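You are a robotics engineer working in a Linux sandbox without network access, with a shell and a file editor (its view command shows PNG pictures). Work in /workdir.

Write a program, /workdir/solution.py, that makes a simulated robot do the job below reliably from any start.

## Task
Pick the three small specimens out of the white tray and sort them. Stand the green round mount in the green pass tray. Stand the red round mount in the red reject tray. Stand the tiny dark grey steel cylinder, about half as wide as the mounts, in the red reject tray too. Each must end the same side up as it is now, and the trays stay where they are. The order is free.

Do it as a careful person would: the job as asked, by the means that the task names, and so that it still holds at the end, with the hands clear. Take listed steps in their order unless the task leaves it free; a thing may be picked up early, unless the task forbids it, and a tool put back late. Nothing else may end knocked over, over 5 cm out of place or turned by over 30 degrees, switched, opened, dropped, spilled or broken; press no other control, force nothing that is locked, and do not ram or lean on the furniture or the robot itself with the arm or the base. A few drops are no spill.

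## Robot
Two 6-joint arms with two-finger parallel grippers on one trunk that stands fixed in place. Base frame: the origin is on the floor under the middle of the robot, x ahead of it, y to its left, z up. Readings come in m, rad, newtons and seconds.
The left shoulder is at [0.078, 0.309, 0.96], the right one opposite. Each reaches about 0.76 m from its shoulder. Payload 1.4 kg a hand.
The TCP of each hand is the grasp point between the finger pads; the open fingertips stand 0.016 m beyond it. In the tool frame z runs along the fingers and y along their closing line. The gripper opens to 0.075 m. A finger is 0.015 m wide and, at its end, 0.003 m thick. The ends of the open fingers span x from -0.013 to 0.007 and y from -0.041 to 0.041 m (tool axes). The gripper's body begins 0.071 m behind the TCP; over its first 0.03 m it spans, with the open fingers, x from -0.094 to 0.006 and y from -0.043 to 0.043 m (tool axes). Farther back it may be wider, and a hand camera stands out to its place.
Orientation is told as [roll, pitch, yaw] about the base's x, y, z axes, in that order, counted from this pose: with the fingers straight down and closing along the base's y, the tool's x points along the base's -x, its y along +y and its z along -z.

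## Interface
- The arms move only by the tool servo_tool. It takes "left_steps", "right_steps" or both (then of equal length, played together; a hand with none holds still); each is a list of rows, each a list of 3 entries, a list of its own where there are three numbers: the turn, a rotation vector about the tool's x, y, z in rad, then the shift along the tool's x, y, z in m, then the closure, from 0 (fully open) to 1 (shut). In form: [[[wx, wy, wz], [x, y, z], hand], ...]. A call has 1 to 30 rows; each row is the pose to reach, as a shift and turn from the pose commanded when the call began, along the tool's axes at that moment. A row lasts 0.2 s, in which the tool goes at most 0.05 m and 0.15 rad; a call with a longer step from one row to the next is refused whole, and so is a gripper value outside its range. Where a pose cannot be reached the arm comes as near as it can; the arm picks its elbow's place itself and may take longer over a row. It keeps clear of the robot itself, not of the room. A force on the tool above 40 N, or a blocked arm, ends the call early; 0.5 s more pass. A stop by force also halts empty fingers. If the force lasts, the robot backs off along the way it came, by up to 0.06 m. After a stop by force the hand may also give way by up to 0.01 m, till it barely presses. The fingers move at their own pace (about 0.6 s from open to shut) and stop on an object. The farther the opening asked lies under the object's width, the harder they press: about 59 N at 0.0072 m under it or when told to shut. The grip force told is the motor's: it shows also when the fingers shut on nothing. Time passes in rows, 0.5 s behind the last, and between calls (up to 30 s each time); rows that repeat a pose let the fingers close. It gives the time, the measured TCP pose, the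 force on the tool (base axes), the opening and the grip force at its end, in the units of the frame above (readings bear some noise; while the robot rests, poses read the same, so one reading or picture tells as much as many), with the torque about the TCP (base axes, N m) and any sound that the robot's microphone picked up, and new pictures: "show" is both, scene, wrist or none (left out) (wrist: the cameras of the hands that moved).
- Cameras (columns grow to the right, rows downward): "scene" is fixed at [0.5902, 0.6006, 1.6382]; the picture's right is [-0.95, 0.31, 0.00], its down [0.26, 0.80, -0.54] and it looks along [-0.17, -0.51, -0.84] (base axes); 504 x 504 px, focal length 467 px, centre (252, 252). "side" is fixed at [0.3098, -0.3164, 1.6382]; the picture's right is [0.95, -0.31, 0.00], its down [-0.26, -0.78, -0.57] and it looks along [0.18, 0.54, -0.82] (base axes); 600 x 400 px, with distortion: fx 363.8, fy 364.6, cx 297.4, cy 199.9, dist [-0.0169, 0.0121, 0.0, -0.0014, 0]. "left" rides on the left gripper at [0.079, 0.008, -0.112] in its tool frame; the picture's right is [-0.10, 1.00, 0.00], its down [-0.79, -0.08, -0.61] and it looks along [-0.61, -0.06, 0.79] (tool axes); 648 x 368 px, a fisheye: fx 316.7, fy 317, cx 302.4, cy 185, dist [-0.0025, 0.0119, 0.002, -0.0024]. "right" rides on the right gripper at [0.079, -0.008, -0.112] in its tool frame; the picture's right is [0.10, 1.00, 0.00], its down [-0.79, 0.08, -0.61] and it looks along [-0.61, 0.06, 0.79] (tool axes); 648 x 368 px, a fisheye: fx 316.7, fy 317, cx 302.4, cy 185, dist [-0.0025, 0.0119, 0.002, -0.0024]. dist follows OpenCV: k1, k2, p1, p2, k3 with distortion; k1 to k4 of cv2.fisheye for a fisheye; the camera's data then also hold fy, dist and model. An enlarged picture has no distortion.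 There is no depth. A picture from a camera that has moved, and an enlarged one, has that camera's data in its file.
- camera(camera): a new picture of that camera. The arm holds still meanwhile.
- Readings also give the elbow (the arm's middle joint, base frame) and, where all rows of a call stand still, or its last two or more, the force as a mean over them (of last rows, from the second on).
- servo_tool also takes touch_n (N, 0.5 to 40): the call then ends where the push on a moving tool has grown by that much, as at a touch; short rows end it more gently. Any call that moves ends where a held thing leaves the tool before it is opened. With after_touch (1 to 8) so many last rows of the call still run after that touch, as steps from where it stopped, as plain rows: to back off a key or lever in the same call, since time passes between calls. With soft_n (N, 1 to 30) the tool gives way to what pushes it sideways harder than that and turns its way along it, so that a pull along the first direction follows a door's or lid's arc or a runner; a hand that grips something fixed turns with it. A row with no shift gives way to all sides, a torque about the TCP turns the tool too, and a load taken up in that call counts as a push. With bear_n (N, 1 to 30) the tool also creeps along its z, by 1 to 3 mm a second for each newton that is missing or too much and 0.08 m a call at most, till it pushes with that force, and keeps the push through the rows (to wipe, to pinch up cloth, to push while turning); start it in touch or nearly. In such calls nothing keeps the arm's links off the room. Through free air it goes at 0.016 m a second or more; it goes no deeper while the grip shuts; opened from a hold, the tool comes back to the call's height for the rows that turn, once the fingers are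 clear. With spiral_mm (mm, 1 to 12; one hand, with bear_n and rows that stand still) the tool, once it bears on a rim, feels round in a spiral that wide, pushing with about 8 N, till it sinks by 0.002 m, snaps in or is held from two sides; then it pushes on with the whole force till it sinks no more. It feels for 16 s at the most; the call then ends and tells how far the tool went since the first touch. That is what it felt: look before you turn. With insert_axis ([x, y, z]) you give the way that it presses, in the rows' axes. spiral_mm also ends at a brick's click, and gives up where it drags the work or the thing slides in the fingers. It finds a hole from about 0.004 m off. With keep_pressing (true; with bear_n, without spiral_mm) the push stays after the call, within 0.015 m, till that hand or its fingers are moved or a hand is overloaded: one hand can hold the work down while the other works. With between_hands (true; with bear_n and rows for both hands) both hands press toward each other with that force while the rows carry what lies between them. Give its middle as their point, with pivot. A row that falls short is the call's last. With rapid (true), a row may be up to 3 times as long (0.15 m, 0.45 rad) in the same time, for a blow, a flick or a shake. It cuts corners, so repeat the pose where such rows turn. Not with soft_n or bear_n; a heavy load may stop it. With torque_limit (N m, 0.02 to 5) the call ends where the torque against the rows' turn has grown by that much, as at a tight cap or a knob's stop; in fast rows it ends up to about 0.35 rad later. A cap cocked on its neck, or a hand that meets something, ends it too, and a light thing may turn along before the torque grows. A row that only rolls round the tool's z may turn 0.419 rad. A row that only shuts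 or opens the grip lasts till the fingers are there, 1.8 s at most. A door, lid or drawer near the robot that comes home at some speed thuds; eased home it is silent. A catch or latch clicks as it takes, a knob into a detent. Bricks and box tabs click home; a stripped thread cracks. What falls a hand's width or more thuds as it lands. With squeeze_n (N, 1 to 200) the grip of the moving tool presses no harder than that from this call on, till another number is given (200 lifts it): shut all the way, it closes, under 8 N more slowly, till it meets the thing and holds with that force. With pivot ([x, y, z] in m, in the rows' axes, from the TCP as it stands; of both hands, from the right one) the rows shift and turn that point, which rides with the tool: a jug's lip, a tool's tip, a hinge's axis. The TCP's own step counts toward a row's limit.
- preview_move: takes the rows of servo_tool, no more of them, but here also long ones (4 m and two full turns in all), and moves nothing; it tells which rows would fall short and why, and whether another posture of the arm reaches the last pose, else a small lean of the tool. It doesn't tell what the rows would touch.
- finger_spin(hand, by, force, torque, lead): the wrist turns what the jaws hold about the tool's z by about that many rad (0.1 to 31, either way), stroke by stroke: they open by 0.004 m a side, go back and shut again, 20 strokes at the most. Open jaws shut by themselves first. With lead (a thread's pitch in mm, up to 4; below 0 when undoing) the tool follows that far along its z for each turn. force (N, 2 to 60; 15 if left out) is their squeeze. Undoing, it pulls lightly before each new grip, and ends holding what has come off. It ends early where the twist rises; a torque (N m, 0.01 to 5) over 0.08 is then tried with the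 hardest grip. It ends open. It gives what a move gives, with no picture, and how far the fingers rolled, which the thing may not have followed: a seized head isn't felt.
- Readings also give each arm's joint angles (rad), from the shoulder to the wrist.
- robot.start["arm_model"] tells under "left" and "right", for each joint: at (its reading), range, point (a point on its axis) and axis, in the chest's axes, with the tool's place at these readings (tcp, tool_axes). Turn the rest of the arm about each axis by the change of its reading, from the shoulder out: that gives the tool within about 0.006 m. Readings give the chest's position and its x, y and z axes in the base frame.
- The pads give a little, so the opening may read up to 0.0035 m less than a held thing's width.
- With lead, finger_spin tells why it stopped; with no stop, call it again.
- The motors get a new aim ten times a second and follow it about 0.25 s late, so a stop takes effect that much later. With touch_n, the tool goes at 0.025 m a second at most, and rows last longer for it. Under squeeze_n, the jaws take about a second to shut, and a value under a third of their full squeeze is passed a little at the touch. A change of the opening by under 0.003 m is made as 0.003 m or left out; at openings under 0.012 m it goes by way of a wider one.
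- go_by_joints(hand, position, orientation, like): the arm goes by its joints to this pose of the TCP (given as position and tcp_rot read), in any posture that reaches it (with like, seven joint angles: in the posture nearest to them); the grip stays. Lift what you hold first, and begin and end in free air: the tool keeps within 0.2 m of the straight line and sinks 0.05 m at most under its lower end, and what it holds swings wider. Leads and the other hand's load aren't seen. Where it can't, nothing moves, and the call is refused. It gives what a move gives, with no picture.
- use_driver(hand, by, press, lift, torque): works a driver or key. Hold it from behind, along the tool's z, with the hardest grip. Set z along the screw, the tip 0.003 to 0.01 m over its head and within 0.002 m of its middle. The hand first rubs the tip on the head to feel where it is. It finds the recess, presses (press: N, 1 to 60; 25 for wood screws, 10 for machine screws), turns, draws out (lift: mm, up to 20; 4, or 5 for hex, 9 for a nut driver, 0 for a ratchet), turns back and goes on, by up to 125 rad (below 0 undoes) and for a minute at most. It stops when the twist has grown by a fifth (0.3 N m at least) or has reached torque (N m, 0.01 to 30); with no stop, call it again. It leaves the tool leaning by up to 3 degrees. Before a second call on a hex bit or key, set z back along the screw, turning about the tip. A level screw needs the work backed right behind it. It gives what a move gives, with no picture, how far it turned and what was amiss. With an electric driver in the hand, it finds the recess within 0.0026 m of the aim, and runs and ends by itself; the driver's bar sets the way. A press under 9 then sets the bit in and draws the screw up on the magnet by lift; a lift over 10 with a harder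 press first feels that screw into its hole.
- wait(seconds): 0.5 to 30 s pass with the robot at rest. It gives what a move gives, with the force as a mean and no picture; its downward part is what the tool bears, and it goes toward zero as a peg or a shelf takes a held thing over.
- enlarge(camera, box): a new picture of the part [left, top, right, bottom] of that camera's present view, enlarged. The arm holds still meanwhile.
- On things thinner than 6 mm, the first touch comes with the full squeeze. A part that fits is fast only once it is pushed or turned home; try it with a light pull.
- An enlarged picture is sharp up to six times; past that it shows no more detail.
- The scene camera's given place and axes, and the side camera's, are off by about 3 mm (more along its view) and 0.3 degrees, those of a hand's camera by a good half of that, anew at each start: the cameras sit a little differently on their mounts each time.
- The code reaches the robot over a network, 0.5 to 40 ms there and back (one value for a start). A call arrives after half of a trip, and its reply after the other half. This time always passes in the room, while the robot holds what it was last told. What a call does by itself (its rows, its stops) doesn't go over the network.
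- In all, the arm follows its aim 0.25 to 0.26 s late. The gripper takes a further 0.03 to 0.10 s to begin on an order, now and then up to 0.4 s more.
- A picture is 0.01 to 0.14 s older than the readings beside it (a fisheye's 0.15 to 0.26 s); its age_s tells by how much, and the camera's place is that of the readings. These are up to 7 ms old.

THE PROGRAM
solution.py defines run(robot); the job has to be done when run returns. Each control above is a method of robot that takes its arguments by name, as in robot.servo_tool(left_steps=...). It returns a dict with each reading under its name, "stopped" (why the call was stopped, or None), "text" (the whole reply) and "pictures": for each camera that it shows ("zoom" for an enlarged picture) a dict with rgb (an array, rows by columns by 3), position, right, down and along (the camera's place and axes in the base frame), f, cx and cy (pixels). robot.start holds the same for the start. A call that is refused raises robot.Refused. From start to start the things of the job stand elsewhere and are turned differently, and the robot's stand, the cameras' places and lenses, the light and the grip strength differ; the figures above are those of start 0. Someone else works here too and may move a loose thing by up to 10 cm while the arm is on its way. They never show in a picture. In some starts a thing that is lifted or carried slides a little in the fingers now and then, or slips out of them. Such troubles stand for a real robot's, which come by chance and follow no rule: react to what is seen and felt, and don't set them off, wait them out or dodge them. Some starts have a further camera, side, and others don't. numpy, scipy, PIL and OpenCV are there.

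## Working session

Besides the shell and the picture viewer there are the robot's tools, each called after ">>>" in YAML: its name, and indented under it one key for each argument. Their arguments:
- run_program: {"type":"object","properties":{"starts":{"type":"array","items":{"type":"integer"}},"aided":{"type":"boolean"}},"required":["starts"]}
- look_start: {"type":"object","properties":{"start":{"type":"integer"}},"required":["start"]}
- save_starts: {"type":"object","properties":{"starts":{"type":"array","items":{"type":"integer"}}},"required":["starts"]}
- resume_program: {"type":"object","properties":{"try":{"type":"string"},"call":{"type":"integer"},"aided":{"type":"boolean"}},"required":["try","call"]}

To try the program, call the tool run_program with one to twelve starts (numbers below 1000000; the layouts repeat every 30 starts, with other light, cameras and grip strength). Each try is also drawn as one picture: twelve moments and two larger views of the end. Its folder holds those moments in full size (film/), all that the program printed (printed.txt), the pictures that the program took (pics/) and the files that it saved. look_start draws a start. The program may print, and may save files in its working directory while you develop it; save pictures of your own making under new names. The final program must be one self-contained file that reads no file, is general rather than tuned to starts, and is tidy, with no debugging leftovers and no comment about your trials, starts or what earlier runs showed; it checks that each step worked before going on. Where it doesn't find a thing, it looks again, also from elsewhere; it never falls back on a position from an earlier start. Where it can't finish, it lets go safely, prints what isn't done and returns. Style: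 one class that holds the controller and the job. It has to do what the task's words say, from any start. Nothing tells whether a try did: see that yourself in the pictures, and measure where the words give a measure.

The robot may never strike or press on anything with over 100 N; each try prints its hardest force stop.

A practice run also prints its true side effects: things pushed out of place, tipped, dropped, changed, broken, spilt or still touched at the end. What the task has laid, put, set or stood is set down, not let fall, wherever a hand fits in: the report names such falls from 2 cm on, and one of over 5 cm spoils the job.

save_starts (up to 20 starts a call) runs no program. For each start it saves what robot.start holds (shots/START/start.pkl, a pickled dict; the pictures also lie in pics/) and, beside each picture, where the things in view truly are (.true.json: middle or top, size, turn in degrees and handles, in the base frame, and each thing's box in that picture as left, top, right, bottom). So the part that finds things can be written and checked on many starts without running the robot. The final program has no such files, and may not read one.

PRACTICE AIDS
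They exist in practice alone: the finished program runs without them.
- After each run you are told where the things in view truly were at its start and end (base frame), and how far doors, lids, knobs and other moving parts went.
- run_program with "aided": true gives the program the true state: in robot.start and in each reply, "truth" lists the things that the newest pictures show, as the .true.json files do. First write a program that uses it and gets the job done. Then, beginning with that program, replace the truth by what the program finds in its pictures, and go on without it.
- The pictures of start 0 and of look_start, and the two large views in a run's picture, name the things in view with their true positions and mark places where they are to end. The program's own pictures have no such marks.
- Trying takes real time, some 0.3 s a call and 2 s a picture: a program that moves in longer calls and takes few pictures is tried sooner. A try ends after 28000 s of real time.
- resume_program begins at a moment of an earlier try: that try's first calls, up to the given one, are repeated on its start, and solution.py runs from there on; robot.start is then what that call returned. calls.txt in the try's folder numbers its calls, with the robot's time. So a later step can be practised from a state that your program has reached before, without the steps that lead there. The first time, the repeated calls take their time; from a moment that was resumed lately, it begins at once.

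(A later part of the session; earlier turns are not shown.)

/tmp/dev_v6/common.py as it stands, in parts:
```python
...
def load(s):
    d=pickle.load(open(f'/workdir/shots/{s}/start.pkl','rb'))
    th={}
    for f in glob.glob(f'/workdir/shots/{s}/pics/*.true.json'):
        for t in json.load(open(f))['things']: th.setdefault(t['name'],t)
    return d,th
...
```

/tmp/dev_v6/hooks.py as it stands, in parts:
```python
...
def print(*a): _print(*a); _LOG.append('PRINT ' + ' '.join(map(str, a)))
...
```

```bash
cd /workdir/dev; sed -n 401,900p p4_ctl.py; cat hooks.py build.sh
```

```text
                self.things[name] = changed(tray, foot=np.r_[tray.foot[:2], BENCH_Z])
            if name != "white tray" or np.isfinite(self.lane_x):
                return
            area = (solid(tray)[:, :2].min(axis=0), solid(tray)[:, :2].max(axis=0))
            if set(self.take_stock(self.fixed_picture(camera, area), area, SPECIMENS)) - {"steel cylinder"}:
                return
            self.things = {tray.name: tray for tray in self.trays() if tray.name != name}

    def sweep(self, name):
        """Look for a tray with the hands, from well in front of the bench."""
        for hand, y in itertools.product(self.hands, (0.35, 0.1)):
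            nip = np.array([PARKING[0] + 0.04, y * np.sign(hand.shoulder[1]), LOOK_Z + 0.03])
            self.travel(hand, nip, tool_axes(0, -LEANS[0], 0), 0.02)
            if self.register(hand, self.hand_picture(hand), name):
                return

    def find_trays(self):
        """Make sure that all trays are known; the white one shows where the bench is free."""
        for name, look in itertools.product(TRAYS, (self.survey, self.sweep)):
            if name not in self.things:
                for hand in self.hands:
                    self.park(hand)
                look(name)
        if "white tray" in self.things and not np.isfinite(self.lane_x):
            white = self.things["white tray"]
            self.lane_x, self.back_x = white.foot[0], solid(white)[:, 0].max()

    def sightings(self, name, y, tops):
        """What looks like a specimen, from near some y outward: to the fixed cameras, or else to the hands."""
        seen = []
        for offset in 0.17 * np.array([0, -1, 1, -2, 2, -3, 3, -4, 4]):
            if abs(y + offset) < WORK_AREA[1][1] and not any(each.quality > SURE_QUALITY for each in seen):
                near = min(self.trays(), key=lambda tray: abs(tray.foot[1] - y - offset))
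                area = self.around([near.foot[0], y + offset], 0.09)
                views = [self.fixed_picture(camera, (area[0] - 0.02, area[1] + 0.02)) for camera in self.fixed_cameras]
                seen += filter(None, [self.spot(view, name, area, tops) for view in views])
        for tray, hand in itertools.product(sorted(self.trays(), key=lambda tray: abs(tray.foot[1] - y)), self.hands):
            if not seen and self.lookout(hand, tray.foot):
                view = self.look_at(hand, tray, tray.foot[1])
                seen += filter(None, [self.spot(view, name, self.around(tray.foot, 0.22), tops)])
        return seen

    def find(self, name):
        """Find a specimen and, if it may have tipped over, which way its top side looks."""
        for hand in self.hands:
            self.park(hand)
        last = self.last_seen.get(name, self.trays()[0])
        seen = self.sightings(name, last.foot[1], TOPS if name in self.upset else [UP])
        if not seen:
            self.upset.add(name)
            raise RuntimeError(f"the {name} cannot be found")
        specimen = max(seen, key=lambda each: each.quality - 0.6 * np.linalg.norm((each.foot - last.foot)[:2]))
        if lies(specimen) and abs(specimen.top @ last.top) > 0.7:
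            specimen = posed(specimen, np.sign(specimen.top @ last.top) * specimen.top)
        elif name in self.upset:
            specimen = self.oriented(specimen)
        self.note(specimen)

    # ---- planning

    def grips(self, specimen, leans=LEANS):
        """The ways to take a specimen; a lying one is taken by its flanks or its faces, which squares it.

        A grip holds the nip's height over the specimen's foot (lift), the opening before and in the
        grasp (gap, width), the tool's axes there and on the way (axes, arrival), and where the
        specimen's top side then looks.
        """
        length, width, height, _ = specimen.shape
        lifts = (height / 4, 0.75 * min(length, height) - 0.003)
        grips = []
        for lean, yaw, lift, room in itertools.product(leans, HAND_YAWS, lifts, FINGER_ROOMS):
            askew = lies(specimen) * ((yaw - specimen.yaw + np.pi / 4) % (np.pi / 2) - np.pi / 4)
            if abs(askew) > 0.3:
                continue
            across = width if abs(np.cos(yaw - specimen.yaw)) > 0.7 else length
            axes = tool_axes(0, -lean, yaw)
            cost = 0.03 * abs(yaw) + 0.5 * abs(askew) + 0.3 * abs(lean - LEANS[0]) + 30 * lift ** 2 / height - 5 * room
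            grip = SimpleNamespace(
                lean=lean, lift=lift, width=across, gap=across + 2 * room + 0.5 * width * abs(askew),
                axes=axes, arrival=axes, top=turn(askew * UP) @ specimen.top, cost=cost)
            if not stands_right(specimen):
                grip.cost += min(release.cost for release in self.releases(specimen, grip))
            grips.append(grip)
        return grips

    @staticmethod
    def releases(specimen, held):
        """The ways to set down a held specimen: as it was taken, or tipped over by a hand that leans back."""
        diameter, _, thickness, _ = SPECIMENS[specimen.name][1]
        poses = [(held.lean, yaw) for yaw in HAND_YAWS]
        if held.lean == LEANS.max() and not stands_right(specimen):
            poses += [(BACK_LEAN, yaw) for yaw in BACK_YAWS]
        releases = []
        for lean, yaw in poses:
            axes = tool_axes(0, -lean, yaw)
            change = axes @ held.axes.T
            top = change @ specimen.top
            height = thickness * abs(top[2]) + diameter * np.hypot(*top[:2])
            lift = height / 2 - change[2, 2] * (specimen.shape[2] / 2 - held.lift)
            arrival = axes if lean > 0 else tool_axes(0, -held.lean, 0)
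            releases.append(changed(held, lift=lift, gap=held.width + 2 * max(FINGER_ROOMS), axes=axes,
                                    arrival=arrival, top=top, cost=0.03 * abs(yaw) + wrongness(top)))
        return releases

    def clearance(self, points, name):
        """Least distance from points to the trays' walls and to the specimens but one."""
        least = np.inf
        for thing in self.things.values():
            if thing.name != name:
                across = outside(thing, points)
                if thing.name in TRAYS:
                    across = np.abs(across + TRAY_WALL / 2) - TRAY_WALL / 2
                above = points[:, 2] - thing.foot[2] - thing.shape[2]
                least = min(least, np.maximum(across, above).min())
        return least

    def strain(self, hand, nip, axes):
        """The cost of a pose for an arm: a nearly straight one sags, and follows badly."""
        stretch = arm_stretch(hand.shoulder, *self.as_read(hand, nip, axes)) + (0 if hand.measured else 0.008)
        return np.inf if stretch > MOST_STRETCH else 100 * max(stretch - EASY_STRETCH, 0) ** 2

    def is_free(self, points):
        """Whether points lie over the lane, or in front of a tray's back; instruments may stand anywhere else."""
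        ahead = points[points[:, 0] > self.back_x, None] + np.outer(np.arange(0.02, 0.16, 0.01), [1, 0, 0])
        return np.any([outside(tray, ahead) < 0 for tray in self.trays()], axis=(0, 2)).all()

    def can_work(self, hand, nip, axes):
        """Whether a hand reaches a pose, and its bulk and its wrist stay where there is room."""
        if not self.is_free((np.vstack(both_sides(BULK)) - NIP) @ axes.T + nip):
            return False
        angles = arm_posture(hand.chain, *self.as_read(hand, nip, axes))
        if angles is None:
            return False
        motor = hand.motor_side * hand.twist @ arm_frames(hand.chain, angles)[3][4]
        end = nip + axes @ (WRIST - NIP) + WRIST_MOTOR[0] * motor
        return self.is_free(end[None] + [WRIST_MOTOR[1] * np.hypot(*motor[1:]), 0, 0])

    def choose(self, hand, specimen, places, grips):
        """The best of some (cost, foot) places and some grips for a hand and a specimen, with its cost, or None."""
        options = [(cost + grip.cost, foot, grip) for (cost, foot), grip in itertools.product(places, grips)]
        best, least = None, np.inf
        for cost, foot, grip in sorted(options, key=lambda option: option[0]):
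            if cost >= least:
                break
            nip = foot + grip.lift * UP
            cost += self.strain(hand, nip, grip.axes)
            if cost >= least:
                continue
            points = np.vstack(both_sides(FINGER, grip.gap) + both_sides(FINGER, grip.width + 0.002) + both_sides(BULK))
            room = self.clearance((points - NIP) @ grip.axes.T + nip, specimen.name)
            cost += 12 * max(0.008 - room, 0)
            if room < 0.001 or cost >= least:
                continue
            there = changed(specimen, foot=foot)
            if not self.can_see(hand, just_above(there), grip.axes, there):
                cost += 0.05
            if cost < least and self.can_work(hand, nip, grip.axes):
                best, least = SimpleNamespace(foot=foot, grip=grip, cost=cost), cost
        return best

    def places_in(self, tray, specimen):
        """Free (cost, foot) places in a tray; a tray for two specimens is filled from its ends."""
        shared = sum(entry[2] == tray.name for entry in SPECIMENS.values()) > 1
        wanted = tray.foot + np.outer([-1, 1], turn(tray.yaw * UP)[:, 0]) * (0.025 if shared else 0)
        places = []
        for x, y in itertools.product(np.arange(-0.06, 0.061, 0.01), repeat=2):
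            foot = tray.foot + [x, y, TRAY_FLOOR]
            room = self.clearance(foot[None], specimen.name) - specimen.shape[1] / 2
            if outside(tray, foot) < 0 and room > 0.012:
                cost = np.linalg.norm((wanted - foot)[:, :2], axis=1).min() + 0.3 * x + 2 * max(0.025 - room, 0)
                places.append((cost, foot))
        return places

    def destination(self, hand, specimen, held):
        """Where a hand takes a specimen, or None: where it can be righted, to its tray, or to the other hand."""
        releases = self.releases(specimen, held)
        if not stands_right(specimen):
            places = [(cost + 0.2 * np.linalg.norm(foot - specimen.foot), foot)
                      for tray in self.trays() for cost, foot in self.places_in(tray, specimen)]
            return self.choose(hand, specimen, places, releases)
        goals = self.places_in(self.things[SPECIMENS[specimen.name][2]], specimen)
        other, grips = self.other(hand), self.grips(specimen)
        choice = self.choose(hand, specimen, goals, releases)
        if choice or self.choose(other, specimen, goals, grips) is None:
            return choice
        for tray in self.trays():
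            onward = filter(None, [self.choose(other, specimen, [place], grips)
                                   for place in self.places_in(tray, specimen)])
            choice = self.choose(hand, specimen, [(RELAY_COST + each.cost, each.foot) for each in onward], releases)
            if choice:
                return choice
        return None

    def plan(self, name):
        """The hand that moves a specimen next, and its lean."""
        specimen = self.things[name]
        best, least = None, np.inf
        for lean, hand in itertools.product(LEANS, self.hands):
            start = self.choose(hand, specimen, [(0.04 * hand.parked, specimen.foot)], self.grips(specimen, [lean]))
            end = start and start.cost < least and self.destination(hand, specimen, start.grip)
            if end and start.cost + end.cost < least:
                best, least = (hand, lean), start.cost + end.cost
        if best is None:
            del self.things[name]
            raise RuntimeError(f"no hand can bring the {name} to its tray")
        return best

    # ---- handling

    def holds(self, hand):
        """Whether a hand's load is still between its fingers."""
        return self.reading[hand.side + "_finger_gap"] > 0.4 * hand.grip.width

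    def approach(self, hand, name, lean):
        """Bring the open fingers over a specimen, as a close look confirms; returns the grip."""
        for _ in range(4):
            specimen = self.things[name]
            choice = self.choose(hand, specimen, [(0, specimen.foot)], self.grips(specimen, [lean]))
            if choice is None:
                break
            self.set_gap(hand, choice.grip.gap)
            self.travel(hand, np.r_[specimen.foot[:2], HOVER_Z], choice.grip.axes)
            self.measure(hand, name, range_trust=0.3 if lies(specimen) else 1.0)
            seen = self.things[name]
            if np.linalg.norm(self.miss(hand, seen.foot)[:2]) < 0.012 and seen.top @ specimen.top > 0.9:
                return choice.grip
        raise RuntimeError(f"the {hand.side} hand cannot take the {name}")

    def pick(self, hand, name, grip):
        """Take the specimen that a hand hovers over, and lift it clear."""
        if self.lower(hand, just_above(self.things[name])):
            raise RuntimeError(f"the fingers met something above the {name}")
        if not lies(self.things[name]) and self.can_see(hand, *self.true_pose(hand), self.things[name]):
            self.measure(hand, name, range_trust=0.3)
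        specimen = posed(self.things[name], grip.top)
        nip = specimen.foot + grip.lift * UP
        if np.linalg.norm(self.miss(hand, nip)[:2]) > 0.008:
            raise RuntimeError(f"the {name} is not between the fingers")
        if self.lower(hand, nip) and self.miss(hand, nip)[2] < -0.004:
            raise RuntimeError(f"the fingers met something beside the {name}")
        del self.things[name]
        self.set_gap(hand, 0)
        if not -0.0045 < self.reading[hand.side + "_finger_gap"] - grip.width < 0.0007:
            self.upset.add(name)
            raise RuntimeError(f"the fingers missed the {name}")
        hand.load, hand.grip = specimen, grip
        self.rise(hand, CARRY_Z + grip.lift)

    def place(self, hand):
        """Carry the held specimen to its tray, or to the other hand's reach, and set it down."""
        specimen, checked = hand.load, None
        for _ in range(5):
            choice = self.destination(hand, specimen, hand.grip)
            if choice is None:
                break
            tray = self.tray_under(choice.foot)
            if checked and checked.name == tray.name and np.linalg.norm(checked.foot - tray.foot) < 0.03:
                self.set_down(hand, choice.foot, choice.grip)
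                return
            short = [min(choice.foot[0], tray.foot[0] - 0.03), choice.foot[1], CARRY_Z + hand.grip.lift]
            self.travel(hand, np.array(short), choice.grip.arrival, 0.01)
            picture = self.hand_picture(hand)
            if self.register(hand, picture, tray.name):
                checked = tray
                inside = [name for name, thing in self.things.items()
                          if name in SPECIMENS and outside(tray, thing.foot) < 0]
                self.take_stock(self.in_base_frame(hand, picture), self.around(tray.foot, 0.08), inside)
            else:
                self.survey(tray.name)
        raise RuntimeError(f"the {hand.side} hand finds no place for the {specimen.name}")

    def set_down(self, hand, foot, grip):
        """Lower the held specimen onto a place till the ground stops it, let go and look at it."""
        name = hand.load.name
        self.travel(hand, np.r_[foot[:2], CARRY_Z + hand.grip.lift], grip.arrival)
        if grip.arrival is not grip.axes:
            self.move(hand, np.r_[foot[:2], CARRY_Z + grip.lift], grip.axes, 0.005)
        nip = foot + grip.lift * UP
        if not self.lower(hand, nip, beyond=0.015) or self.miss(hand, nip)[2] < -0.014:
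            raise RuntimeError(f"the {name} did not come to rest where it should")
        self.note(changed(posed(hand.load, grip.top), foot=self.true_pose(hand)[0]))
        self.let_go(hand)
        specimen = name not in self.upset and self.close_look(hand, name)[0]
        if specimen:
            self.note(specimen)
        else:
            self.upset.add(name)
            del self.things[name]

    def let_go(self, hand):
        """Open the fingers a little, and lift them clear."""
        hand.load = None
        gap = self.reading[hand.side + "_finger_gap"]
        if hand.gap == 0 and gap > 0.002:
            self.set_gap(hand, min(gap + 2 * FINGER_ROOMS[1] + 0.003, FULL_GAP))
        self.rise(hand, HOVER_Z)

    def free(self, hand):
        """Leave a hand empty and clear of the trays: what it still holds goes back where it was."""
        if hand.load and self.holds(hand) and not self.attempt(self.set_down, hand, hand.load.foot, hand.grip):
            if hand.load:
                self.attempt(self.lower, hand, self.ground(self.true_pose(hand)[0]) + hand.grip.lift * UP, 0.015)
        if hand.load:
            self.upset.add(hand.load.name)
            self.last_seen[hand.load.name] = changed(hand.load, foot=self.true_pose(hand)[0])
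        self.let_go(hand)

    # ---- the whole job

    def attempt(self, step, *arguments):
        """Take a step; returns whether it worked."""
        try:
            step(*arguments)
        except (RuntimeError, ValueError, self.robot.Refused) as trouble:
            print(f"Trouble: {trouble}.")
            return False
        return True

    def is_sorted(self, name):
        """Whether a specimen was last seen standing in its tray, top side up."""
        specimen, goal = self.things.get(name), self.things.get(SPECIMENS[name][2])
        return bool(specimen and goal) and stands_right(specimen) and outside(goal, specimen.foot) < -TRAY_WALL

    def advance(self, name):
        """Take one step with a specimen: find it, or move it on."""
        self.find_trays()
        for needed in ("white tray", SPECIMENS[name][2]):
            if needed not in self.things:
                raise RuntimeError(f"the {needed} cannot be found")
        if name not in self.things:
            self.find(name)
            return
        foot = self.things[name].foot
        hand, _ = self.plan(name)
        tray = min(self.trays(), key=lambda tray: outside(tray, foot))
        view = self.look_at(hand, tray, foot[1])
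        self.take_stock(view, self.around(foot, 0.13), [each for each in SPECIMENS if not self.is_sorted(each)])
        chosen, lean = self.plan(name)
        grip = chosen is hand and not self.is_sorted(name) and self.approach(hand, name, lean)
        if grip and not self.is_sorted(name):
            self.pick(hand, name, grip)
            self.place(hand)

    def review(self):
        """Clear the view, and forget where the specimens are, so that they are looked for anew."""
        self.things = {tray.name: tray for tray in self.trays()}
        for hand in self.hands:
            self.park(hand)
        for name in sorted({goal for _, _, goal in SPECIMENS.values()}):
            self.survey(name)

    def run(self):
        """Sort all specimens, check the result with the hands clear, and tell what is not done."""
        troubles = dict.fromkeys(SPECIMENS, 0)
        reviewed = False
        for _ in range(MOST_STEPS):
            pending = [name for name in SPECIMENS if not self.is_sorted(name) and troubles[name] < TRIES]
            if not pending and reviewed:
                break
            if not pending:
                self.attempt(self.review)
                reviewed = True
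                continue
            name = min(pending, key=lambda name: (troubles[name] // 2, name in self.things, name in self.upset))
            reviewed &= name not in self.things
            if not self.attempt(self.advance, name):
                troubles[name] += 1
                for hand in self.hands:
                    self.attempt(self.free, hand)
        for hand in self.hands:
            self.attempt(self.park, hand)
        for name in SPECIMENS:
            if not self.is_sorted(name):
                print(f"Not done: the {name} is not seen standing in the {SPECIMENS[name][2]} with its top side up.")


def run(robot):
    """Do the job."""
    SpecimenSorter(robot).run()


# ---- development hooks
import pickle as _pk, traceback as _tb
_LOG = []; _REC = []
def _f(v):
    if isinstance(v, SimpleNamespace):
        if hasattr(v, 'side'): return v.side[0].upper()
        if hasattr(v, 'cost') and hasattr(v, 'foot'): return f'<choice {_f(v.foot)} {_f(v.grip)} {v.cost:.3f}>'
        if hasattr(v, 'foot'): return f"<{v.name} {np.round(v.foot*1000,1).tolist()} {np.degrees(v.yaw):.0f} {'' if v.top[2]>0.7 else 'TOP'+str(v.top.round(2))} {getattr(v,'quality',0):.2f}{' M%+d' % np.sign(v.metal@v.top) if hasattr(v,'metal') else ''}>"
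        return f'<grip {np.degrees(v.lean):.0f} {np.degrees(np.arctan2(-v.axes[0,1],v.axes[1,1])):.0f} {v.lift:.4f} {v.gap:.3f}{" BACK" if v.arrival is not v.axes else ""}>' if hasattr(v,'lean') else '<view>'
    if isinstance(v, np.ndarray): return str(np.round(v*1000, 1).tolist()) if v.size <= 3 else '<arr>'
    if isinstance(v, (tuple, list)): return '(' + ','.join(map(_f, v[:4])) + ')'
    if isinstance(v, float): return f'{v:.3f}'
    return '<fn>' if callable(v) else str(v)
class _Robot:
    def __init__(s, r): s.r = r; s.start = r.start; s.Refused = r.Refused; _REC.append(('start', {}, r.start)); s.npic = 0
    def __getattr__(s, n):
        def call(**k):
            try: o = getattr(s.r, n)(**k)
            except s.Refused as e: _REC.append((n, k, str(e))); raise
            _REC.append((n, k, o))
            if n in ('camera', 'enlarge'): _LOG.append(f"    [{len(_REC)-1}] pic {k}")
            return o
        return call
def _wrap(n):
    fn = getattr(SpecimenSorter, n)
    def w(self, *a, **k):
        if n in _TOP: _LOG.append(f"[{len(_REC)-1}] t{self.reading['t']} {n} {_f(a)}")
        o = fn(self, *a, **k); x = ''
        h = a[0] if a and hasattr(a[0], 'side') else None
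        if n == 'send':
            r = self.reading; x = f"nip {_f(self.true_pose(h)[0])} lag {_f(self.read_pose(h)[0]-h.aim)} F {r[h.side+'_force']} gap {r[h.side+'_finger_gap']} {r[h.side+'_gripper_force']}"
            x += ' '.join(l for l in r['text'].split('\n') if 'sound' in l or 'hear' in l)
            _LOG.append(f"      [{len(_REC)-1}] {h.side[0]} {x}"); return o
        if n in ('register', 'measure'): x = f"E {np.degrees(turn_vector(h.twist)).round(1).tolist()} d {_f(h.offset)} nip {_f(self.true_pose(h)[0])}"
        if n == 'register': x += ' ' + _f(self.things.get(a[2]))
        if n == 'find': x = _f(self.things.get(a[0])) + str(self.metal_up)
        if n == 'check_camera': x = _f(h.camera_shift)
        if n == 'survey': x = ' '.join(map(_f, self.things.values()))
        if n not in _TOP or o is not None or x: _LOG.append(f"  {n} {_f(a)} -> {_f(o)} {x}")
        return o
    setattr(SpecimenSorter, n, w)
_TOP = ('pick', 'place', 'set_down', 'look_at', 'find', 'free', 'advance', 'sweep', 'right_up')
for _n in _TOP + ('send', 'register', 'measure', 'check_camera', 'survey', 'plan', 'spot', 'approach', 'lower', 'destination', 'relay'):
    if hasattr(SpecimenSorter, _n): _wrap(_n)
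_fit = fit
def fit(*a, **k):
    o = _fit(*a, **k); _LOG.append(f"        fit share {o[2]:.2f}"); return o
_print = print
def print(*a): _print(*a); _LOG.append('PRINT ' + ' '.join(map(str, a)))
_run = run
def run(robot):
    try: _run(_Robot(robot))
    except Exception: _LOG.append(_tb.format_exc()); print(_tb.format_exc().splitlines()[-1])
    finally:
        open('log.txt', 'w').write('\n'.join(_LOG)); _pk.dump(_REC, open('rec.pkl', 'wb'))
#!/bin/bash
cd /workdir/dev
if [ "$1" = final ]; then cat p[0-9]_*.py > ../solution.py; else cat p[0-9]_*.py hooks.py $1 > ../solution.py; fi
python3 -m py_compile ../solution.py; rm -rf ../__pycache__
```

```bash
cd /workdir/dev; cat d1.py; echo ------; cat d4.py; echo -----; cat d5.py; echo ------; cat d6.py; echo -----; cat t17.py; cat rep.py brief.py; ls /workdir /workdir/runs 2>/dev/null | head -50
```

```text
# dataset: measured true hand poses (from the logs) with joint angles
import pickle,glob,re,numpy as np
from mk import *
TR={'white tray':'white mount tray','red tray':'red reject tray','green tray':'green pass tray'}
D=[]
for f in sorted(glob.glob('../runs/01[3-79]*/rec.pkl')):
    r=pickle.load(open(f,'rb')); st=r[0][2]; T={t['name']:t for t in st['truth']}
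    S=SpecimenSorter(SimpleNamespace(start=st)); i=0; ev=[]; sh=[]
    for l in open(f.replace('rec.pkl','log.txt')):
        m=re.match(r'\s*\[(\d+)\]',l)
        if m: i=int(m[1])
        if 'fit share' in l: sh.append(float(l.split()[-1])); continue
        m=re.match(r'\s*(register|measure) \((\w),(?:<view>,)?(\w+ \w+).*-> (\w+) E (\[.*?\]) d (\[.*?\]) nip (\[.*?\])(?: <\w+ \w+ (\[.*?\]) (-?\d+))?',l)
        if m and m[4]!='False':
            h=S.hands[m[2]=='R']; o=next(x[2] for x in r[i::-1] if isinstance(x[2],dict) and 'left_position' in x[2]); q=np.array(o[h.side+'_joint angles'])[[0,1,3,4,5,6]]
            e=dict(kind=m[1],side=h.side,i=i,q=q,E=np.radians(eval(m[5])),d=np.array(eval(m[6]))/1000,name=m[3],share=max(sh,default=0),
                   pos=np.array(o[h.side+'_position']),axes=tool_axes(*o[h.side+'_tcp_rot']),load=o[h.side+'_gripper_force']>10)
            if m[1]=='register':
                for t in o.get('truth') or []: T[t['name']]=t
                if TR[m[3]] not in T: continue
                t=T[TR[m[3]]]; e['map']=np.array(eval(m[8]))/1000; e['true']=np.r_[t['centre'][:2],0.8]; e['dyaw']=(t['yaw']-int(m[9])+90)%180-90
            ev.append(e)
        if re.match(r'\s*(register|spot|check)',l): sh=[]
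    # the carried specimen's true middle
    car=[]
    for i,(n,k,o) in enumerate(r):
        if n!='servo_tool' or not isinstance(o,dict): continue
        for h in S.hands:
            if o[h.side+'_gripper_force']>10 and o[h.side+'_finger_gap']>0.008:
                pos=np.array(o[h.side+'_position'])
                c=[t for t in o.get('truth') or [] if any(w in t['name'] for w in('resin','bolt')) and np.linalg.norm(t['centre']-pos)<0.045]
                if len(c)==1: car.append(dict(side=h.side,i=i,q=np.array(o[h.side+'_joint angles'])[[0,1,3,4,5,6]],pos=pos,axes=tool_axes(*o[h.side+'_tcp_rot']),c=np.array(c[0]['centre']),name=c[0]['name']))
    D.append(dict(run=f.split('/')[2],chains={h.side:h.chain for h in S.hands},ev=ev,car=car))
pickle.dump(D,open('/tmp/D.pkl','wb')); print(len(D),sum(len(d['ev']) for d in D),sum(len(d['car']) for d in D))
d=D[-1]
for e in d['ev']: print(e['i'],e['kind'][:3],e['side'][0],np.degrees(e['q']).round(),np.degrees(e['E']).round(1),(1000*(e['d']+(e['true']-e['map'] if 'map' in e else 0))).round(),e.get('dyaw'),e['share'])
c=d['chains']['left']; print(c.axes.round(2),c.points.round(3),c.at.round(2))
------
import d2,sys,numpy as np
from d2 import *
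j0=d2.jac
jb=lambda ch,q,at=None:np.hstack([j0(ch,q,at),np.r_[np.zeros((3,3)),np.eye(3)]])
d2.jac=jb; X=[];E0=[]
for d in D:
    for side in ('left','right'):
        H,y,s,tag=d2.rows(d,side)
        if len(y)<40: continue
        sig=np.r_[[0.06]*6,[0.03]*3]; x=np.linalg.solve((H.T/s**2)@H+np.diag(sig**-2),(H.T/s**2)@y); X.append(x)
        ch=d['chains'][side]; E0.append(jb(ch,ch.at)@x)
X=np.array(X);E0=np.array(E0)
print('joints mean',np.degrees(X[:,:6]).mean(0).round(1),'rms',np.degrees(np.sqrt((X[:,:6]**2).mean(0))).round(1))
print('at start: mean',(1000*E0[:,3:].mean(0)).round(1),'rms',(1000*np.sqrt((E0[:,3:]**2).mean(0))).round(1),'max',(1000*np.abs(E0[:,3:]).max(0)).round(1))
def run(sj,s0,dj,dsh,dm,show=False):
    R={}
    for d in D:
        for side in ('left','right'):
            ch=d['chains'][side]; B=np.eye(9); B[6:,:6]=-j0(ch,ch.at)[3:]
            P=B@np.diag(np.r_[np.radians(sj),s0]**2)@B.T; x=np.zeros(9); const=None; hist=[]
            ev=[e for e in d['ev']+[dict(c,kind='car') for c in d['car']] if e['side']==side]; prev=None
            for e in sorted(ev,key=lambda e:e['i']):
                J=jb(ch,e['q'])
                if e['kind']=='car':
                    if const is None: continue
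                    nip=e['pos']+e['axes']@NIP; zt=e['c'][2]-nip[2]; zm=jb(ch,e['q'],nip)[5]@x
                    if prev is None or e['i']-last>3 or e['name']!=prev['name']: prev=dict(e,zt=zt,zm=zm,zc=const[5])
                    elif e['c'][2]>0.825 and np.linalg.norm(e['pos'][:2]-prev['pos'][:2])>0.03 and abs(e['axes'][2,2]-prev['axes'][2,2])<0.1:
                        R.setdefault('carry',[]).append((zt-prev['zt']-zm+prev['zm'],zt-prev['zt']-const[5]+prev['zc']))
                    last=e['i']; continue
                if e['kind']=='register':
                    if e['share']<0.85 or abs(e['dyaw'])>3 or np.linalg.norm(e['true']-e['map'])>0.016: continue
                    v=np.r_[e['E'],e['d']]; k=np.arange(6); Q=np.r_[np.radians([dj]*6),dsh]
                    if const is not None:
                        r=v-J@x; c=v-const
                        for t,a in (('tilt',[0,1]),('yaw',[2]),('xy',[3,4]),('z',[5])): R.setdefault(t,[]).append((np.linalg.norm(r[a]),np.linalg.norm(c[a])))
                    const=v.copy()
                elif const is None: continue
                else:
                    v=np.r_[[0]*5,e['d'][2]]; k=np.array([5]); Q=np.r_[[0]*8,dm]
                    R.setdefault('mz',[]).append((v[5]-J[5]@x,v[5]-const[5])); const[5]=v[5]
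                P=P+np.diag(Q**2); H=J[k]; K=P@H.T@np.linalg.inv(H@P@H.T); x=x+K@(v[k]-H@x); P=P-K@H@P
                if e['kind']=='measure': P[8,8]+=dm**2
    out=''
    for t,v in R.items():
        v=np.abs(v)*(57.3 if t in('tilt','yaw') else 1000)
        for c in ((0,1) if show else (0,)): out+=f" {t if c==0 else '|'} {np.sqrt((v[:,c]**2).mean()):.1f}/{v[:,c].max():.1f}"
    print(sj,s0,dj,dsh,dm,'\n   ',out)
sj=[1,1.2,2,5,2.5,4]
run(sj,[.008,.008,.005],0.3,[.004,.004,.001],.002,True)
run(sj,[.008,.008,.003],0.3,[.004,.004,.001],.002)
run(sj,[.008,.008,.010],0.3,[.004,.004,.001],.002)
run(sj,[.03,.03,.03],0.3,[.004,.004,.001],.002)
run(sj,[.008,.008,.005],0.15,[.004,.004,.001],.002)
run(sj,[.008,.008,.005],0.15,[.004,.004,.001],.004)
run(sj,[.008,.008,.005],0.15,[.008,.008,.002],.003)
run([1,1,1.5,4,3,3],[.008,.008,.005],0.15,[.004,.004,.002],.003)
run([1,1,1,4,4,4],[.008,.008,.005],0.15,[.004,.004,.002],.003)
-----
import d2,sys,numpy as np
from d2 import *
j0=d2.jac
jb=lambda ch,q,at=None:np.hstack([j0(ch,q,at),np.r_[np.zeros((3,3)),np.eye(3)]])
d2.jac=jb; X=[];E0=[]
for d in D:
    for side in ('left','right'):
        H,y,s,tag=d2.rows(d,side)
        if len(y)<40: continue
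        sig=np.r_[[0.06]*6,[0.03]*3]; x=np.linalg.solve((H.T/s**2)@H+np.diag(sig**-2),(H.T/s**2)@y); X.append(x)
        ch=d['chains'][side]; E0.append(jb(ch,ch.at)@x)
X=np.array(X);E0=np.array(E0)
print('joints mean',np.degrees(X[:,:6]).mean(0).round(1),'rms',np.degrees(np.sqrt((X[:,:6]**2).mean(0))).round(1))
print('at start: mean',(1000*E0[:,3:].mean(0)).round(1),'rms',(1000*np.sqrt((E0[:,3:]**2).mean(0))).round(1),'max',(1000*np.abs(E0[:,3:]).max(0)).round(1))
def tell(t,d,e,R,show):
    a,b=np.array(R[t][-1])*1000
    if show and (abs(a)>5.5 or abs(b)>9): print('  ',t,d['run'],e['side'][0],e['i'],np.degrees(e['q']).round(),'model %.0f const %.0f'%(a,b))
def run(sj,s0,dj,dsh,dm,show=False):
    R={}
    for d in D:
        for side in ('left','right'):
            ch=d['chains'][side]; B=np.eye(9); B[6:,:6]=-j0(ch,ch.at)[3:]
            P=B@np.diag(np.r_[np.radians(sj),s0]**2)@B.T; x=np.zeros(9); const=None; hist=[]
            ev=[e for e in d['ev']+[dict(c,kind='car') for c in d['car']] if e['side']==side]; prev=None
            for e in sorted(ev,key=lambda e:e['i']):
                J=jb(ch,e['q'])
                if e['kind']=='car':
                    if const is None: continue
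                    nip=e['pos']+e['axes']@NIP; zt=e['c'][2]-nip[2]; zm=jb(ch,e['q'],nip)[5]@x
                    if prev is None or e['i']-last>3 or e['name']!=prev['name']: prev=dict(e,zt=zt,zm=zm,zc=const[5])
                    elif e['c'][2]>0.825 and np.linalg.norm(e['pos'][:2]-prev['pos'][:2])>0.03 and abs(e['axes'][2,2]-prev['axes'][2,2])<0.1:
                        R.setdefault('carry',[]).append((zt-prev['zt']-zm+prev['zm'],zt-prev['zt']-const[5]+prev['zc'])); tell('carry',d,e,R,show)
                    last=e['i']; continue
                if e['kind']=='register':
                    if e['share']<0.85 or abs(e['dyaw'])>3 or np.linalg.norm(e['true']-e['map'])>0.016: continue
                    v=np.r_[e['E'],e['d']]; k=np.arange(6); Q=np.r_[np.radians([dj]*6),dsh]
                    if const is not None:
                        r=v-J@x; c=v-const
                        for t,a in (('tilt',[0,1]),('yaw',[2]),('xy',[3,4]),('z',[5])): R.setdefault(t,[]).append((np.linalg.norm(r[a]),np.linalg.norm(c[a])))
                        tell('z',d,e,R,show)
                    const=v.copy()
                elif const is None: continue
                else:
                    v=np.r_[[0]*5,e['d'][2]]; k=np.array([5]); Q=np.r_[[0]*8,dm]
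                    R.setdefault('mz',[]).append((v[5]-J[5]@x,v[5]-const[5])); const[5]=v[5]; tell('mz',d,e,R,show)
                P=P+np.diag(Q**2); H=J[k]; K=P@H.T@np.linalg.inv(H@P@H.T); x=x+K@(v[k]-H@x); P=P-K@H@P
                if e['kind']=='measure': P[8,8]+=dm**2
    out=''
    for t,v in R.items():
        v=np.abs(v)*(57.3 if t in('tilt','yaw') else 1000)
        for c in ((0,1) if show else (0,)): out+=f" {t if c==0 else '|'} {np.sqrt((v[:,c]**2).mean()):.1f}/{v[:,c].max():.1f}"
    print(sj,s0,dj,dsh,dm,'\n   ',out)
sj=[1,1.2,2,5,2.5,4]
run(sj,[.008,.008,.005],0.3,[.004,.004,.001],.002,True)
------
import d2,sys,numpy as np
from d2 import *
j0=d2.jac
def levers(ch,q):
    tcp,tool,P,A=arm_frames(ch,q); return np.sum(A*np.cross(tcp+tool@WRIST*0.7-P,-UP),axis=1)
def jf(ch,q,at=None):
    J=j0(ch,q,at); return np.hstack([J,np.r_[np.zeros((3,3)),np.eye(3)],(J*levers(ch,q))[:,1:5]])
d2.jac=jf; sets=[]
for d in D:
    for side in ('left','right'):
        H,y,s,tag=d2.rows(d,side)
        if len(y)>=30 and '65' not in d['run']: sets.append((d,side,H,y,s,tag))
for cols in ([],[9],[10],[9,10],[9,10,11],[9,10,11,12]):
    # shared flex, own offsets
    n=len(sets); A=np.zeros((9*n+len(cols),)*2); b=np.zeros(len(A)); Hs=[]
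    for i,(d,side,H,y,s,tag) in enumerate(sets):
        G=np.zeros((len(y),len(A))); G[:,9*i:9*i+9]=H[:,:9]; G[:,9*n:]=H[:,cols]; Hs.append(G); A+=(G.T/s**2)@G; b+=(G.T/s**2)@y
    x=np.linalg.solve(A+np.diag(np.r_[np.tile([0.06]*6+[0.03]*3,n),[1]*len(cols)]**-2),b); R={}
    for G,(d,side,H,y,s,tag) in zip(Hs,sets):
        for t,v in zip(tag,y-G@x): R.setdefault(t,[]).append(v)
    X=x[:9*n].reshape(n,9); E0=np.array([jf(d['chains'][side],d['chains'][side].at)[:,list(range(9))+cols]@np.r_[xx,x[9*n:]] for xx,(d,side,*_) in zip(X,sets)])
    print(cols,x[9*n:].round(3),' '.join('%s %.2f/%.1f'%(t,(57.3 if t[0]=='r' else 1000)*np.sqrt(np.mean(np.square(v))),(57.3 if t[0]=='r' else 1000)*np.abs(v).max()) for t,v in R.items()))
    print('    joints mean',np.degrees(X[:,:6]).mean(0).round(1),'sd',np.degrees(X[:,:6].std(0)).round(1),'shift',(1000*X[:,6:].mean(0)).round(),(1000*X[:,6:].std(0)).round(),'start',(1000*E0[:,3:].mean(0)).round(),(1000*E0[:,3:].std(0)).round(1))
print('own flex')
for d,side,H,y,s,tag in sets:
    H=H[:,:11]; A=(H.T/s**2)@H+np.diag(np.r_[[0.06]*6,[0.03]*3,0.2,0.2]**-2); x=np.linalg.solve(A,(H.T/s**2)@y); sd=np.sqrt(np.diag(np.linalg.inv(A)))
    if sd[9]<0.035: print(d['run'],side[0],np.degrees(x[:6]).round(1),(1000*x[6:9]).round(),x[9:].round(3),sd[9:].round(3))
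-----
# plans on the saved layouts (or random ones), with true positions
from common import *; from mk import *
import time,sys
def sim(S):
    out=[]; worst=0
    for n in SPECIMENS:
        for _ in range(3):
            if S.is_sorted(n): break
            try: h,lean=S.plan(n)
            except RuntimeError: out.append('FAIL'); break
            sp=S.things[n]; a=S.choose(h,sp,[(0,sp.foot)],S.grips(sp,[lean])); b=S.destination(h,sp,a.grip); h.parked=False; S.other(h).parked=True
            st=lambda c:arm_stretch(h.shoulder,*S.as_read(h,c.foot+c.grip.lift*UP,c.grip.axes))*1000
            f=lambda c:f"{np.degrees(np.arctan2(-c.grip.axes[0,1],c.grip.axes[1,1])):.0f}/{st(c):.0f}"
            worst=max(worst,st(a),st(b))
            out.append(f"{n[0]}{h.side[0].upper()}{np.degrees(a.grip.lean):.0f}{'h' if a.grip.lift>sp.shape[2]/3 else ''}:{f(a)}>{f(b)}{S.tray_under(b.foot).name[0]}"); S.things[n]=changed(sp,foot=b.foot)
    return out,worst
if len(sys.argv)<2:
  for s in starts():
    d,th=load(s); S=SpecimenSorter(SimpleNamespace(start=d))
    for n in TN: S.things[n]=true_thing(th,n)
    w=S.things['white tray']; S.lane_x,S.back_x=w.foot[0],solid(w)[:,0].max()
    for h in S.hands: h.parked=True; h.measured=True
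    t=time.time(); out,_=sim(S)
    print(s,' '.join(out),f'{time.time()-t:.1f}s')
else:
  rng=np.random.default_rng(int(sys.argv[1])); d,th=load(0); U=rng.uniform; fails=0
  for k in range(int(sys.argv[2])):
    S=SpecimenSorter(SimpleNamespace(start=d))
    for n in TN: S.things[n]=true_thing(th,n)
    w0=S.things['white tray'].foot.copy(); w=np.array([rng.choice([0.45,0.5,0.55]),U(0.02,0.42),0.8])
    for n in ['white tray',*SPECIMENS]: S.things[n].foot=S.things[n].foot+w-w0
    while True:
        r=w+[U(-0.035,0.01),U(-0.29,-0.16),0]; g=w+[U(-0.025,0.07),U(-0.52,-0.34),0]
        if r[1]-g[1]>0.16 and (g[0]-w[0]<0.01 or g[1]<-0.24): break
    S.things['red tray'].foot=r; S.things['green tray'].foot=g
    for n in ('red tray','green tray'): S.things[n].yaw=U(0,np.pi)
    S.lane_x,S.back_x=w[0],solid(S.things['white tray'])[:,0].max()
    for h in S.hands: h.parked=True; h.measured=True; h.twist=turn(rng.normal(0,0.03,3)); h.offset=rng.normal(0,0.005,3)
    t=time.time(); out,worst=sim(S); fails+='FAIL' in out
    if 'FAIL' in out or worst>503 or time.time()-t>5: print(k,w[:2].round(3),r[:2].round(3),g[:2].round(3),' '.join(out),f'{time.time()-t:.1f}s')
  print('fails',fails)
# compact view of a run's log
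import sys,re
f=sys.argv[1]; lvl=int(sys.argv[2]) if len(sys.argv)>2 else 0
lo=int(sys.argv[3]) if len(sys.argv)>3 else 0; hi=int(sys.argv[4]) if len(sys.argv)>4 else 9999
i=0; sh=[]
for l in open(f'/workdir/runs/{f}/log.txt'):
    l=l.rstrip(); m=re.match(r'\s*\[(\d+)\]',l)
    if m: i=int(m[1])
    if 'fit share' in l: sh.append(float(l.split()[-1])); continue
    if l.strip().startswith(('register','spot','check')): l+=f' sh {max(sh,default=0)}'; sh=[]
    if not lo<=i<=hi: continue
    l=re.sub(r'\(<view>,(\w+ \w+),.*?\) ->',r'\1 ->',l).replace('<view>,','')
    if lvl==0 and not re.search(r'PRINT|advance|register|Error|File|NOMARK|None E|find',l): continue
    if lvl==1 and re.match(r'\s+(\[\d+\] [lr] nip|score|look_at|destination)',l): continue
    print(l.strip()[:170])
import sys,subprocess,re
for r in sys.argv[1:]:
    o=subprocess.run(['python3','rep.py',r,'1'],capture_output=True,text=True).stdout.split('\n'); print('==',r)
    on=False
    for l in o:
        on|='PRINT' in l
        if on and re.search(r'PRINT|^find|pick|set_down|Error|File',l): print(re.sub(r"\{'steel.*|, 'foot_top_z.*",'',l)[:150])
/workdir:
dev
pics
runs
shots
solution.py
start0

/workdir/runs:
002_start6
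003_start6
004_start6
005_start0
005_start10
005_start13
005_start2
005_start5
006_start0
007_start0
007_start1
007_start2
007_start3
007_start4
007_start5
008_start1
008_start2
008_start3
008_start5
009_start1
009_start5
009_start6
009_start7
009_start8
009_start9
010_start10
010_start11
010_start12
010_start13
010_start14
010_start15
010_start16
010_start17
010_start18
010_start19
011_start42
011_start43
011_start46
011_start48
011_start49
012_start31
```

```bash
cd /workdir/dev; cat d2.py | head -40; ls /tmp/D.pkl; cat mk.py common.py replay.py; python3 - <<'E'
import pickle,numpy as np
D=pickle.load(open('/tmp/D.pkl','rb'))
sh=np.array([e['share'] for d in D for e in d['ev'] if e['kind']=='register']); ld=np.array([e['load'] for d in D for e in d['ev'] if e['kind']=='register'])
print(len(sh),np.sort(sh[~ld])[:20],np.sort(sh[ld])[:20])
dy=np.array([e['dyaw'] for d in D for e in d['ev'] if e['kind']=='register']); print(np.percentile(np.abs(dy),[50,80,90,95,99]))
dm=np.array([(e['true']-e['map'])[:2] for d in D for e in d['ev'] if e['kind']=='register']); print(np.percentile(np.linalg.norm(dm,axis=1),[50,80,90,95,99]))
print(D[0]['chains']['left'].limits)
q=np.array([e['q'] for d in D for e in d['ev']+d['car']]); print(q.min(0),q.max(0))
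E
```

```text
import pickle,numpy as np
from mk import *
np.set_printoptions(linewidth=200,suppress=True)
D=pickle.load(open('/tmp/D.pkl','rb'))
def jac(ch,q,at=None):
    tcp,tool,P,A=arm_frames(ch,q); at=tcp if at is None else at
    return np.c_[A,np.cross(A,at-P)].T   # rows: twist(3), shift(3)
def rows(d,side,upto=10**9,truth=True,carry=True):
    ch=d['chains'][side]; H=[];y=[];s=[];tag=[]
    for e in d['ev']:
        if e['side']!=side or e['i']>=upto: continue
        J=jac(ch,e['q'])
        if e['kind']=='register':
            if e['share']<0.85 or abs(e['dyaw'])>3: continue
            v=np.r_[e['E']+[0,0,np.radians(e['dyaw'])*truth],e['d']+(e['true']-e['map'])*truth]
            H+=list(J); y+=list(v); s+=[.008,.008,.012,.003,.003,.002]; tag+=['rx','ry','rz','x','y','z']
        else: H.append(J[5]); y.append(e['d'][2]); s.append(.003); tag.append('mz')
    if carry:
        prev=None
        for c in d['car']:
            if c['side']!=side or c['i']>=upto: continue
            if prev is None or c['i']-last>3 or c['name']!=prev['name']: prev=c
            else:
                loc=prev['axes'].T@(prev['c']-prev['pos'])*0+NIP
                f=lambda c:(jac(ch,c['q'],c['pos']+c['axes']@loc)[5],c['c'][2]-(c['pos']+c['axes']@loc)[2])
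                (h1,y1),(h0,y0)=f(c),f(prev)
                if np.linalg.norm(c['pos'][:2]-prev['pos'][:2])>0.03 and c['c'][2]>0.825 and abs(c['axes'][2,2]-prev['axes'][2,2])<0.1: H.append(h1-h0); y.append(y1-y0); s.append(.002); tag.append('cz')
            last=c['i']
    return np.array(H),np.array(y),np.array(s),np.array(tag)
if __name__=='__main__':
    R={}; X=[]
    for d in D:
        for side in ('left','right'):
            H,y,s,tag=rows(d,side)
            if len(y)<30: continue
            x=np.linalg.solve((H.T/s**2)@H+np.eye(6)/0.06**2,(H.T/s**2)@y); r=y-H@x; X.append(x)
            for t,v in zip(tag,r): R.setdefault(t,[]).append(v)
            print(d['run'],side[0],len(y),np.degrees(x).round(1),'chi %.2f'%np.sqrt(np.mean((r/s)**2)))
    for t,v in R.items(): k=57.3 if t[0]=='r' else 1000; print(t,len(v),'mean %.2f sd %.2f max %.1f'%(k*np.mean(v),k*np.std(v),k*np.abs(v).max()))
    X=np.degrees(X); print(X.mean(0).round(2),X.std(0).round(2)); print(np.corrcoef(X.T).round(2))
/tmp/D.pkl
import glob
def core(): return ''.join(open(f).read() for f in sorted(glob.glob('/workdir/dev/p[0-9]_*.py')))
exec(core())
TN={'white tray':'white mount tray','red tray':'red reject tray','green tray':'green pass tray','steel cylinder':'bolt section','red mount':'polished resin mount','green mount':'etched resin mount'}
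def true_thing(th,n):
    t=th[TN[n]]; c,s=(TRAYS.get(n) or SPECIMENS[n])[:2]
    return SimpleNamespace(name=n,colour=c,shape=s,foot=np.array([*t['centre'][:2],t['foot_top_z'][0]]),yaw=np.radians(t['yaw']) if n in TRAYS else 0.0,top=UP)
def draw(im,view,corners,col=(255,255,0),n=60):
    for u in silhouette(view,corners,n)[1]:
        if np.isfinite(u).all(): cv2.circle(im,tuple(np.rint(u).astype(int)),0,col)
import pickle, json, glob, os, numpy as np, cv2
def load(s):
    d=pickle.load(open(f'/workdir/shots/{s}/start.pkl','rb'))
    th={}
    for f in glob.glob(f'/workdir/shots/{s}/pics/*.true.json'):
        for t in json.load(open(f))['things']: th.setdefault(t['name'],t)
    return d,th
def starts(): return sorted(int(x) for x in os.listdir('/workdir/shots'))
def proj(p,X):
    X=np.atleast_2d(X)-p['position']
    x,y,z=X@p['right'],X@p['down'],X@p['along']
    if p.get('model')=='fisheye':
        r=np.hypot(x,y)+1e-12; t=np.arctan2(r,z); k=p['dist']
        td=t*(1+k[0]*t**2+k[1]*t**4+k[2]*t**6+k[3]*t**8); a,b=x*td/r,y*td/r
    else:
        a,b=x/z,y/z
        if p.get('model')=='radial':
            k=p['dist']; r2=a*a+b*b; g=1+k[0]*r2+k[1]*r2**2+k[4]*r2**3
            a,b=a*g+2*k[2]*a*b+k[3]*(r2+2*a*a),b*g+k[2]*(r2+2*b*b)+2*k[3]*a*b
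    return np.c_[p['cx']+p['f']*a,p['cy']+p.get('fy',p['f'])*b]
def poly(im,p,X,col,sc=1,closed=True):
    X=np.array(X,float); 
    if closed: X=np.vstack([X,X[:1]])
    P=np.vstack([np.linspace(X[i],X[i+1],10) for i in range(len(X)-1)])
    cv2.polylines(im,[np.round((proj(p,P)*sc-0.5)*16).astype(np.int32)],False,col,1,cv2.LINE_AA,4)
def box(im,p,lo,hi,col,sc=1,R=np.eye(3),t=0):
    x0,y0,z0=lo;x1,y1,z1=hi
    T=lambda X:np.array(X)@R.T+t
    for z in (z0,z1): poly(im,p,T([[x0,y0,z],[x1,y0,z],[x1,y1,z],[x0,y1,z]]),col,sc)
    for x in (x0,x1):
        for y in (y0,y1): poly(im,p,T([[x,y,z0],[x,y,z1]]),col,sc,False)
def mosaic(ims,cols,name='/workdir/dev/a.png',scale=1):
    H=max(i.shape[0] for i in ims);W=max(i.shape[1] for i in ims)
    ims=[cv2.copyMakeBorder(i,0,H-i.shape[0],0,W-i.shape[1],0) for i in ims]
    while len(ims)%cols: ims.append(np.zeros_like(ims[0]))
    m=np.vstack([np.hstack(ims[i:i+cols]) for i in range(0,len(ims),cols)])
    if scale!=1: m=cv2.resize(m,None,fx=scale,fy=scale,interpolation=cv2.INTER_AREA)
    cv2.imwrite(name,m[:,:,::-1])
def rrect(L,W,r,n=5):
    P=[]
    for k,(sx,sy) in enumerate([(1,1),(-1,1),(-1,-1),(1,-1)]):
        for a in np.linspace(0,np.pi/2,n)+k*np.pi/2: P.append([sx*(L/2-r)+r*np.cos(a),sy*(W/2-r)+r*np.sin(a)])
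    return np.array(P)
def draw_thing(im,p,t,col,sc=1):
    if 'size' not in t: return
    L,W,H=t['size']; a=np.radians(t['yaw']); R=np.array([[np.cos(a),-np.sin(a)],[np.sin(a),np.cos(a)]])
    P=rrect(L,W,0.008 if 'tray' in t['name'] else L/2,7)@R.T+t['centre'][:2]
    for z in t['foot_top_z']: poly(im,p,np.c_[P,np.full(len(P),z)],col,sc)
# replay a recorded run through the solution.py of that run; collect spot() inputs
import pickle, sys, types, copy, os, io, contextlib
def replay(folder, grab=('spot',)):
    rec=pickle.load(open(folder+'/rec.pkl','rb'))
    src=open(folder+'/solution.py').read()
    g={}; exec(src,g)
    class Refused(Exception): pass
    class R:
        start=rec[0][2]; i=0
        def __getattr__(s,n):
            def call(**k):
                R.i+=1
                if R.i>=len(rec): raise SystemExit
                assert rec[R.i][0]==n,(R.i,n,rec[R.i][0])
                if isinstance(rec[R.i][2],str): raise Refused(rec[R.i][2])
                return rec[R.i][2]
            return call
    R.Refused=Refused
    out=[]; S=g['SpecimenSorter']
    for n in grab:
        def mk(n):
            fn=getattr(S,n)
            def w(self,*a,**k):
                th=copy.deepcopy(self.things); e=dict(fn=n,i=R.i,args=copy.deepcopy(a),things=th,reading={k:v for k,v in self.reading.items() if k not in('pictures','arm_model')},run=os.path.basename(folder))
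                if n=='register': e['view']=self.in_base_frame(a[0],a[1]); e['pivot']=self.read_pose(a[0])[0]+a[0].offset
                e['out']=o=fn(self,*a,**k); out.append(e); return o
            setattr(S,n,w)
        mk(n)
    try:
        with contextlib.redirect_stdout(io.StringIO()): g['_run'](R())
    except (SystemExit,RuntimeError) as e: pass
    return out
if __name__=='__main__':
    for f in sys.argv[1:]:
        o=replay(f,('spot','register')); pickle.dump(o,open(f+'/spots.pkl','wb')); print(f,len(o))
223 [0.78 0.8  0.86 0.86 0.87 0.87 0.88 0.88 0.88 0.88 0.89 0.89 0.89 0.9
 0.9  0.9  0.91 0.91 0.92 0.92] [0.45 0.46 0.49 0.49 0.62 0.63 0.63 0.66 0.67 0.68 0.69 0.69 0.71 0.72
 0.73 0.73 0.73 0.74 0.75 0.76]
[ 0.    1.    1.    2.   14.36]
[0.00411096 0.00760592 0.01101681 0.01825447 0.02934706]
[[-2.58309  3.01942]
 [-1.53589  2.05949]
 [ 0.03491  3.05433]
 [-1.53589  1.53589]
 [ 0.03491  3.10669]
 [-2.05949  2.05949]]
[-0.48  -0.433  0.887 -0.384  0.665 -1.775] [1.129 1.061 2.569 1.415 2.382 1.963]
```

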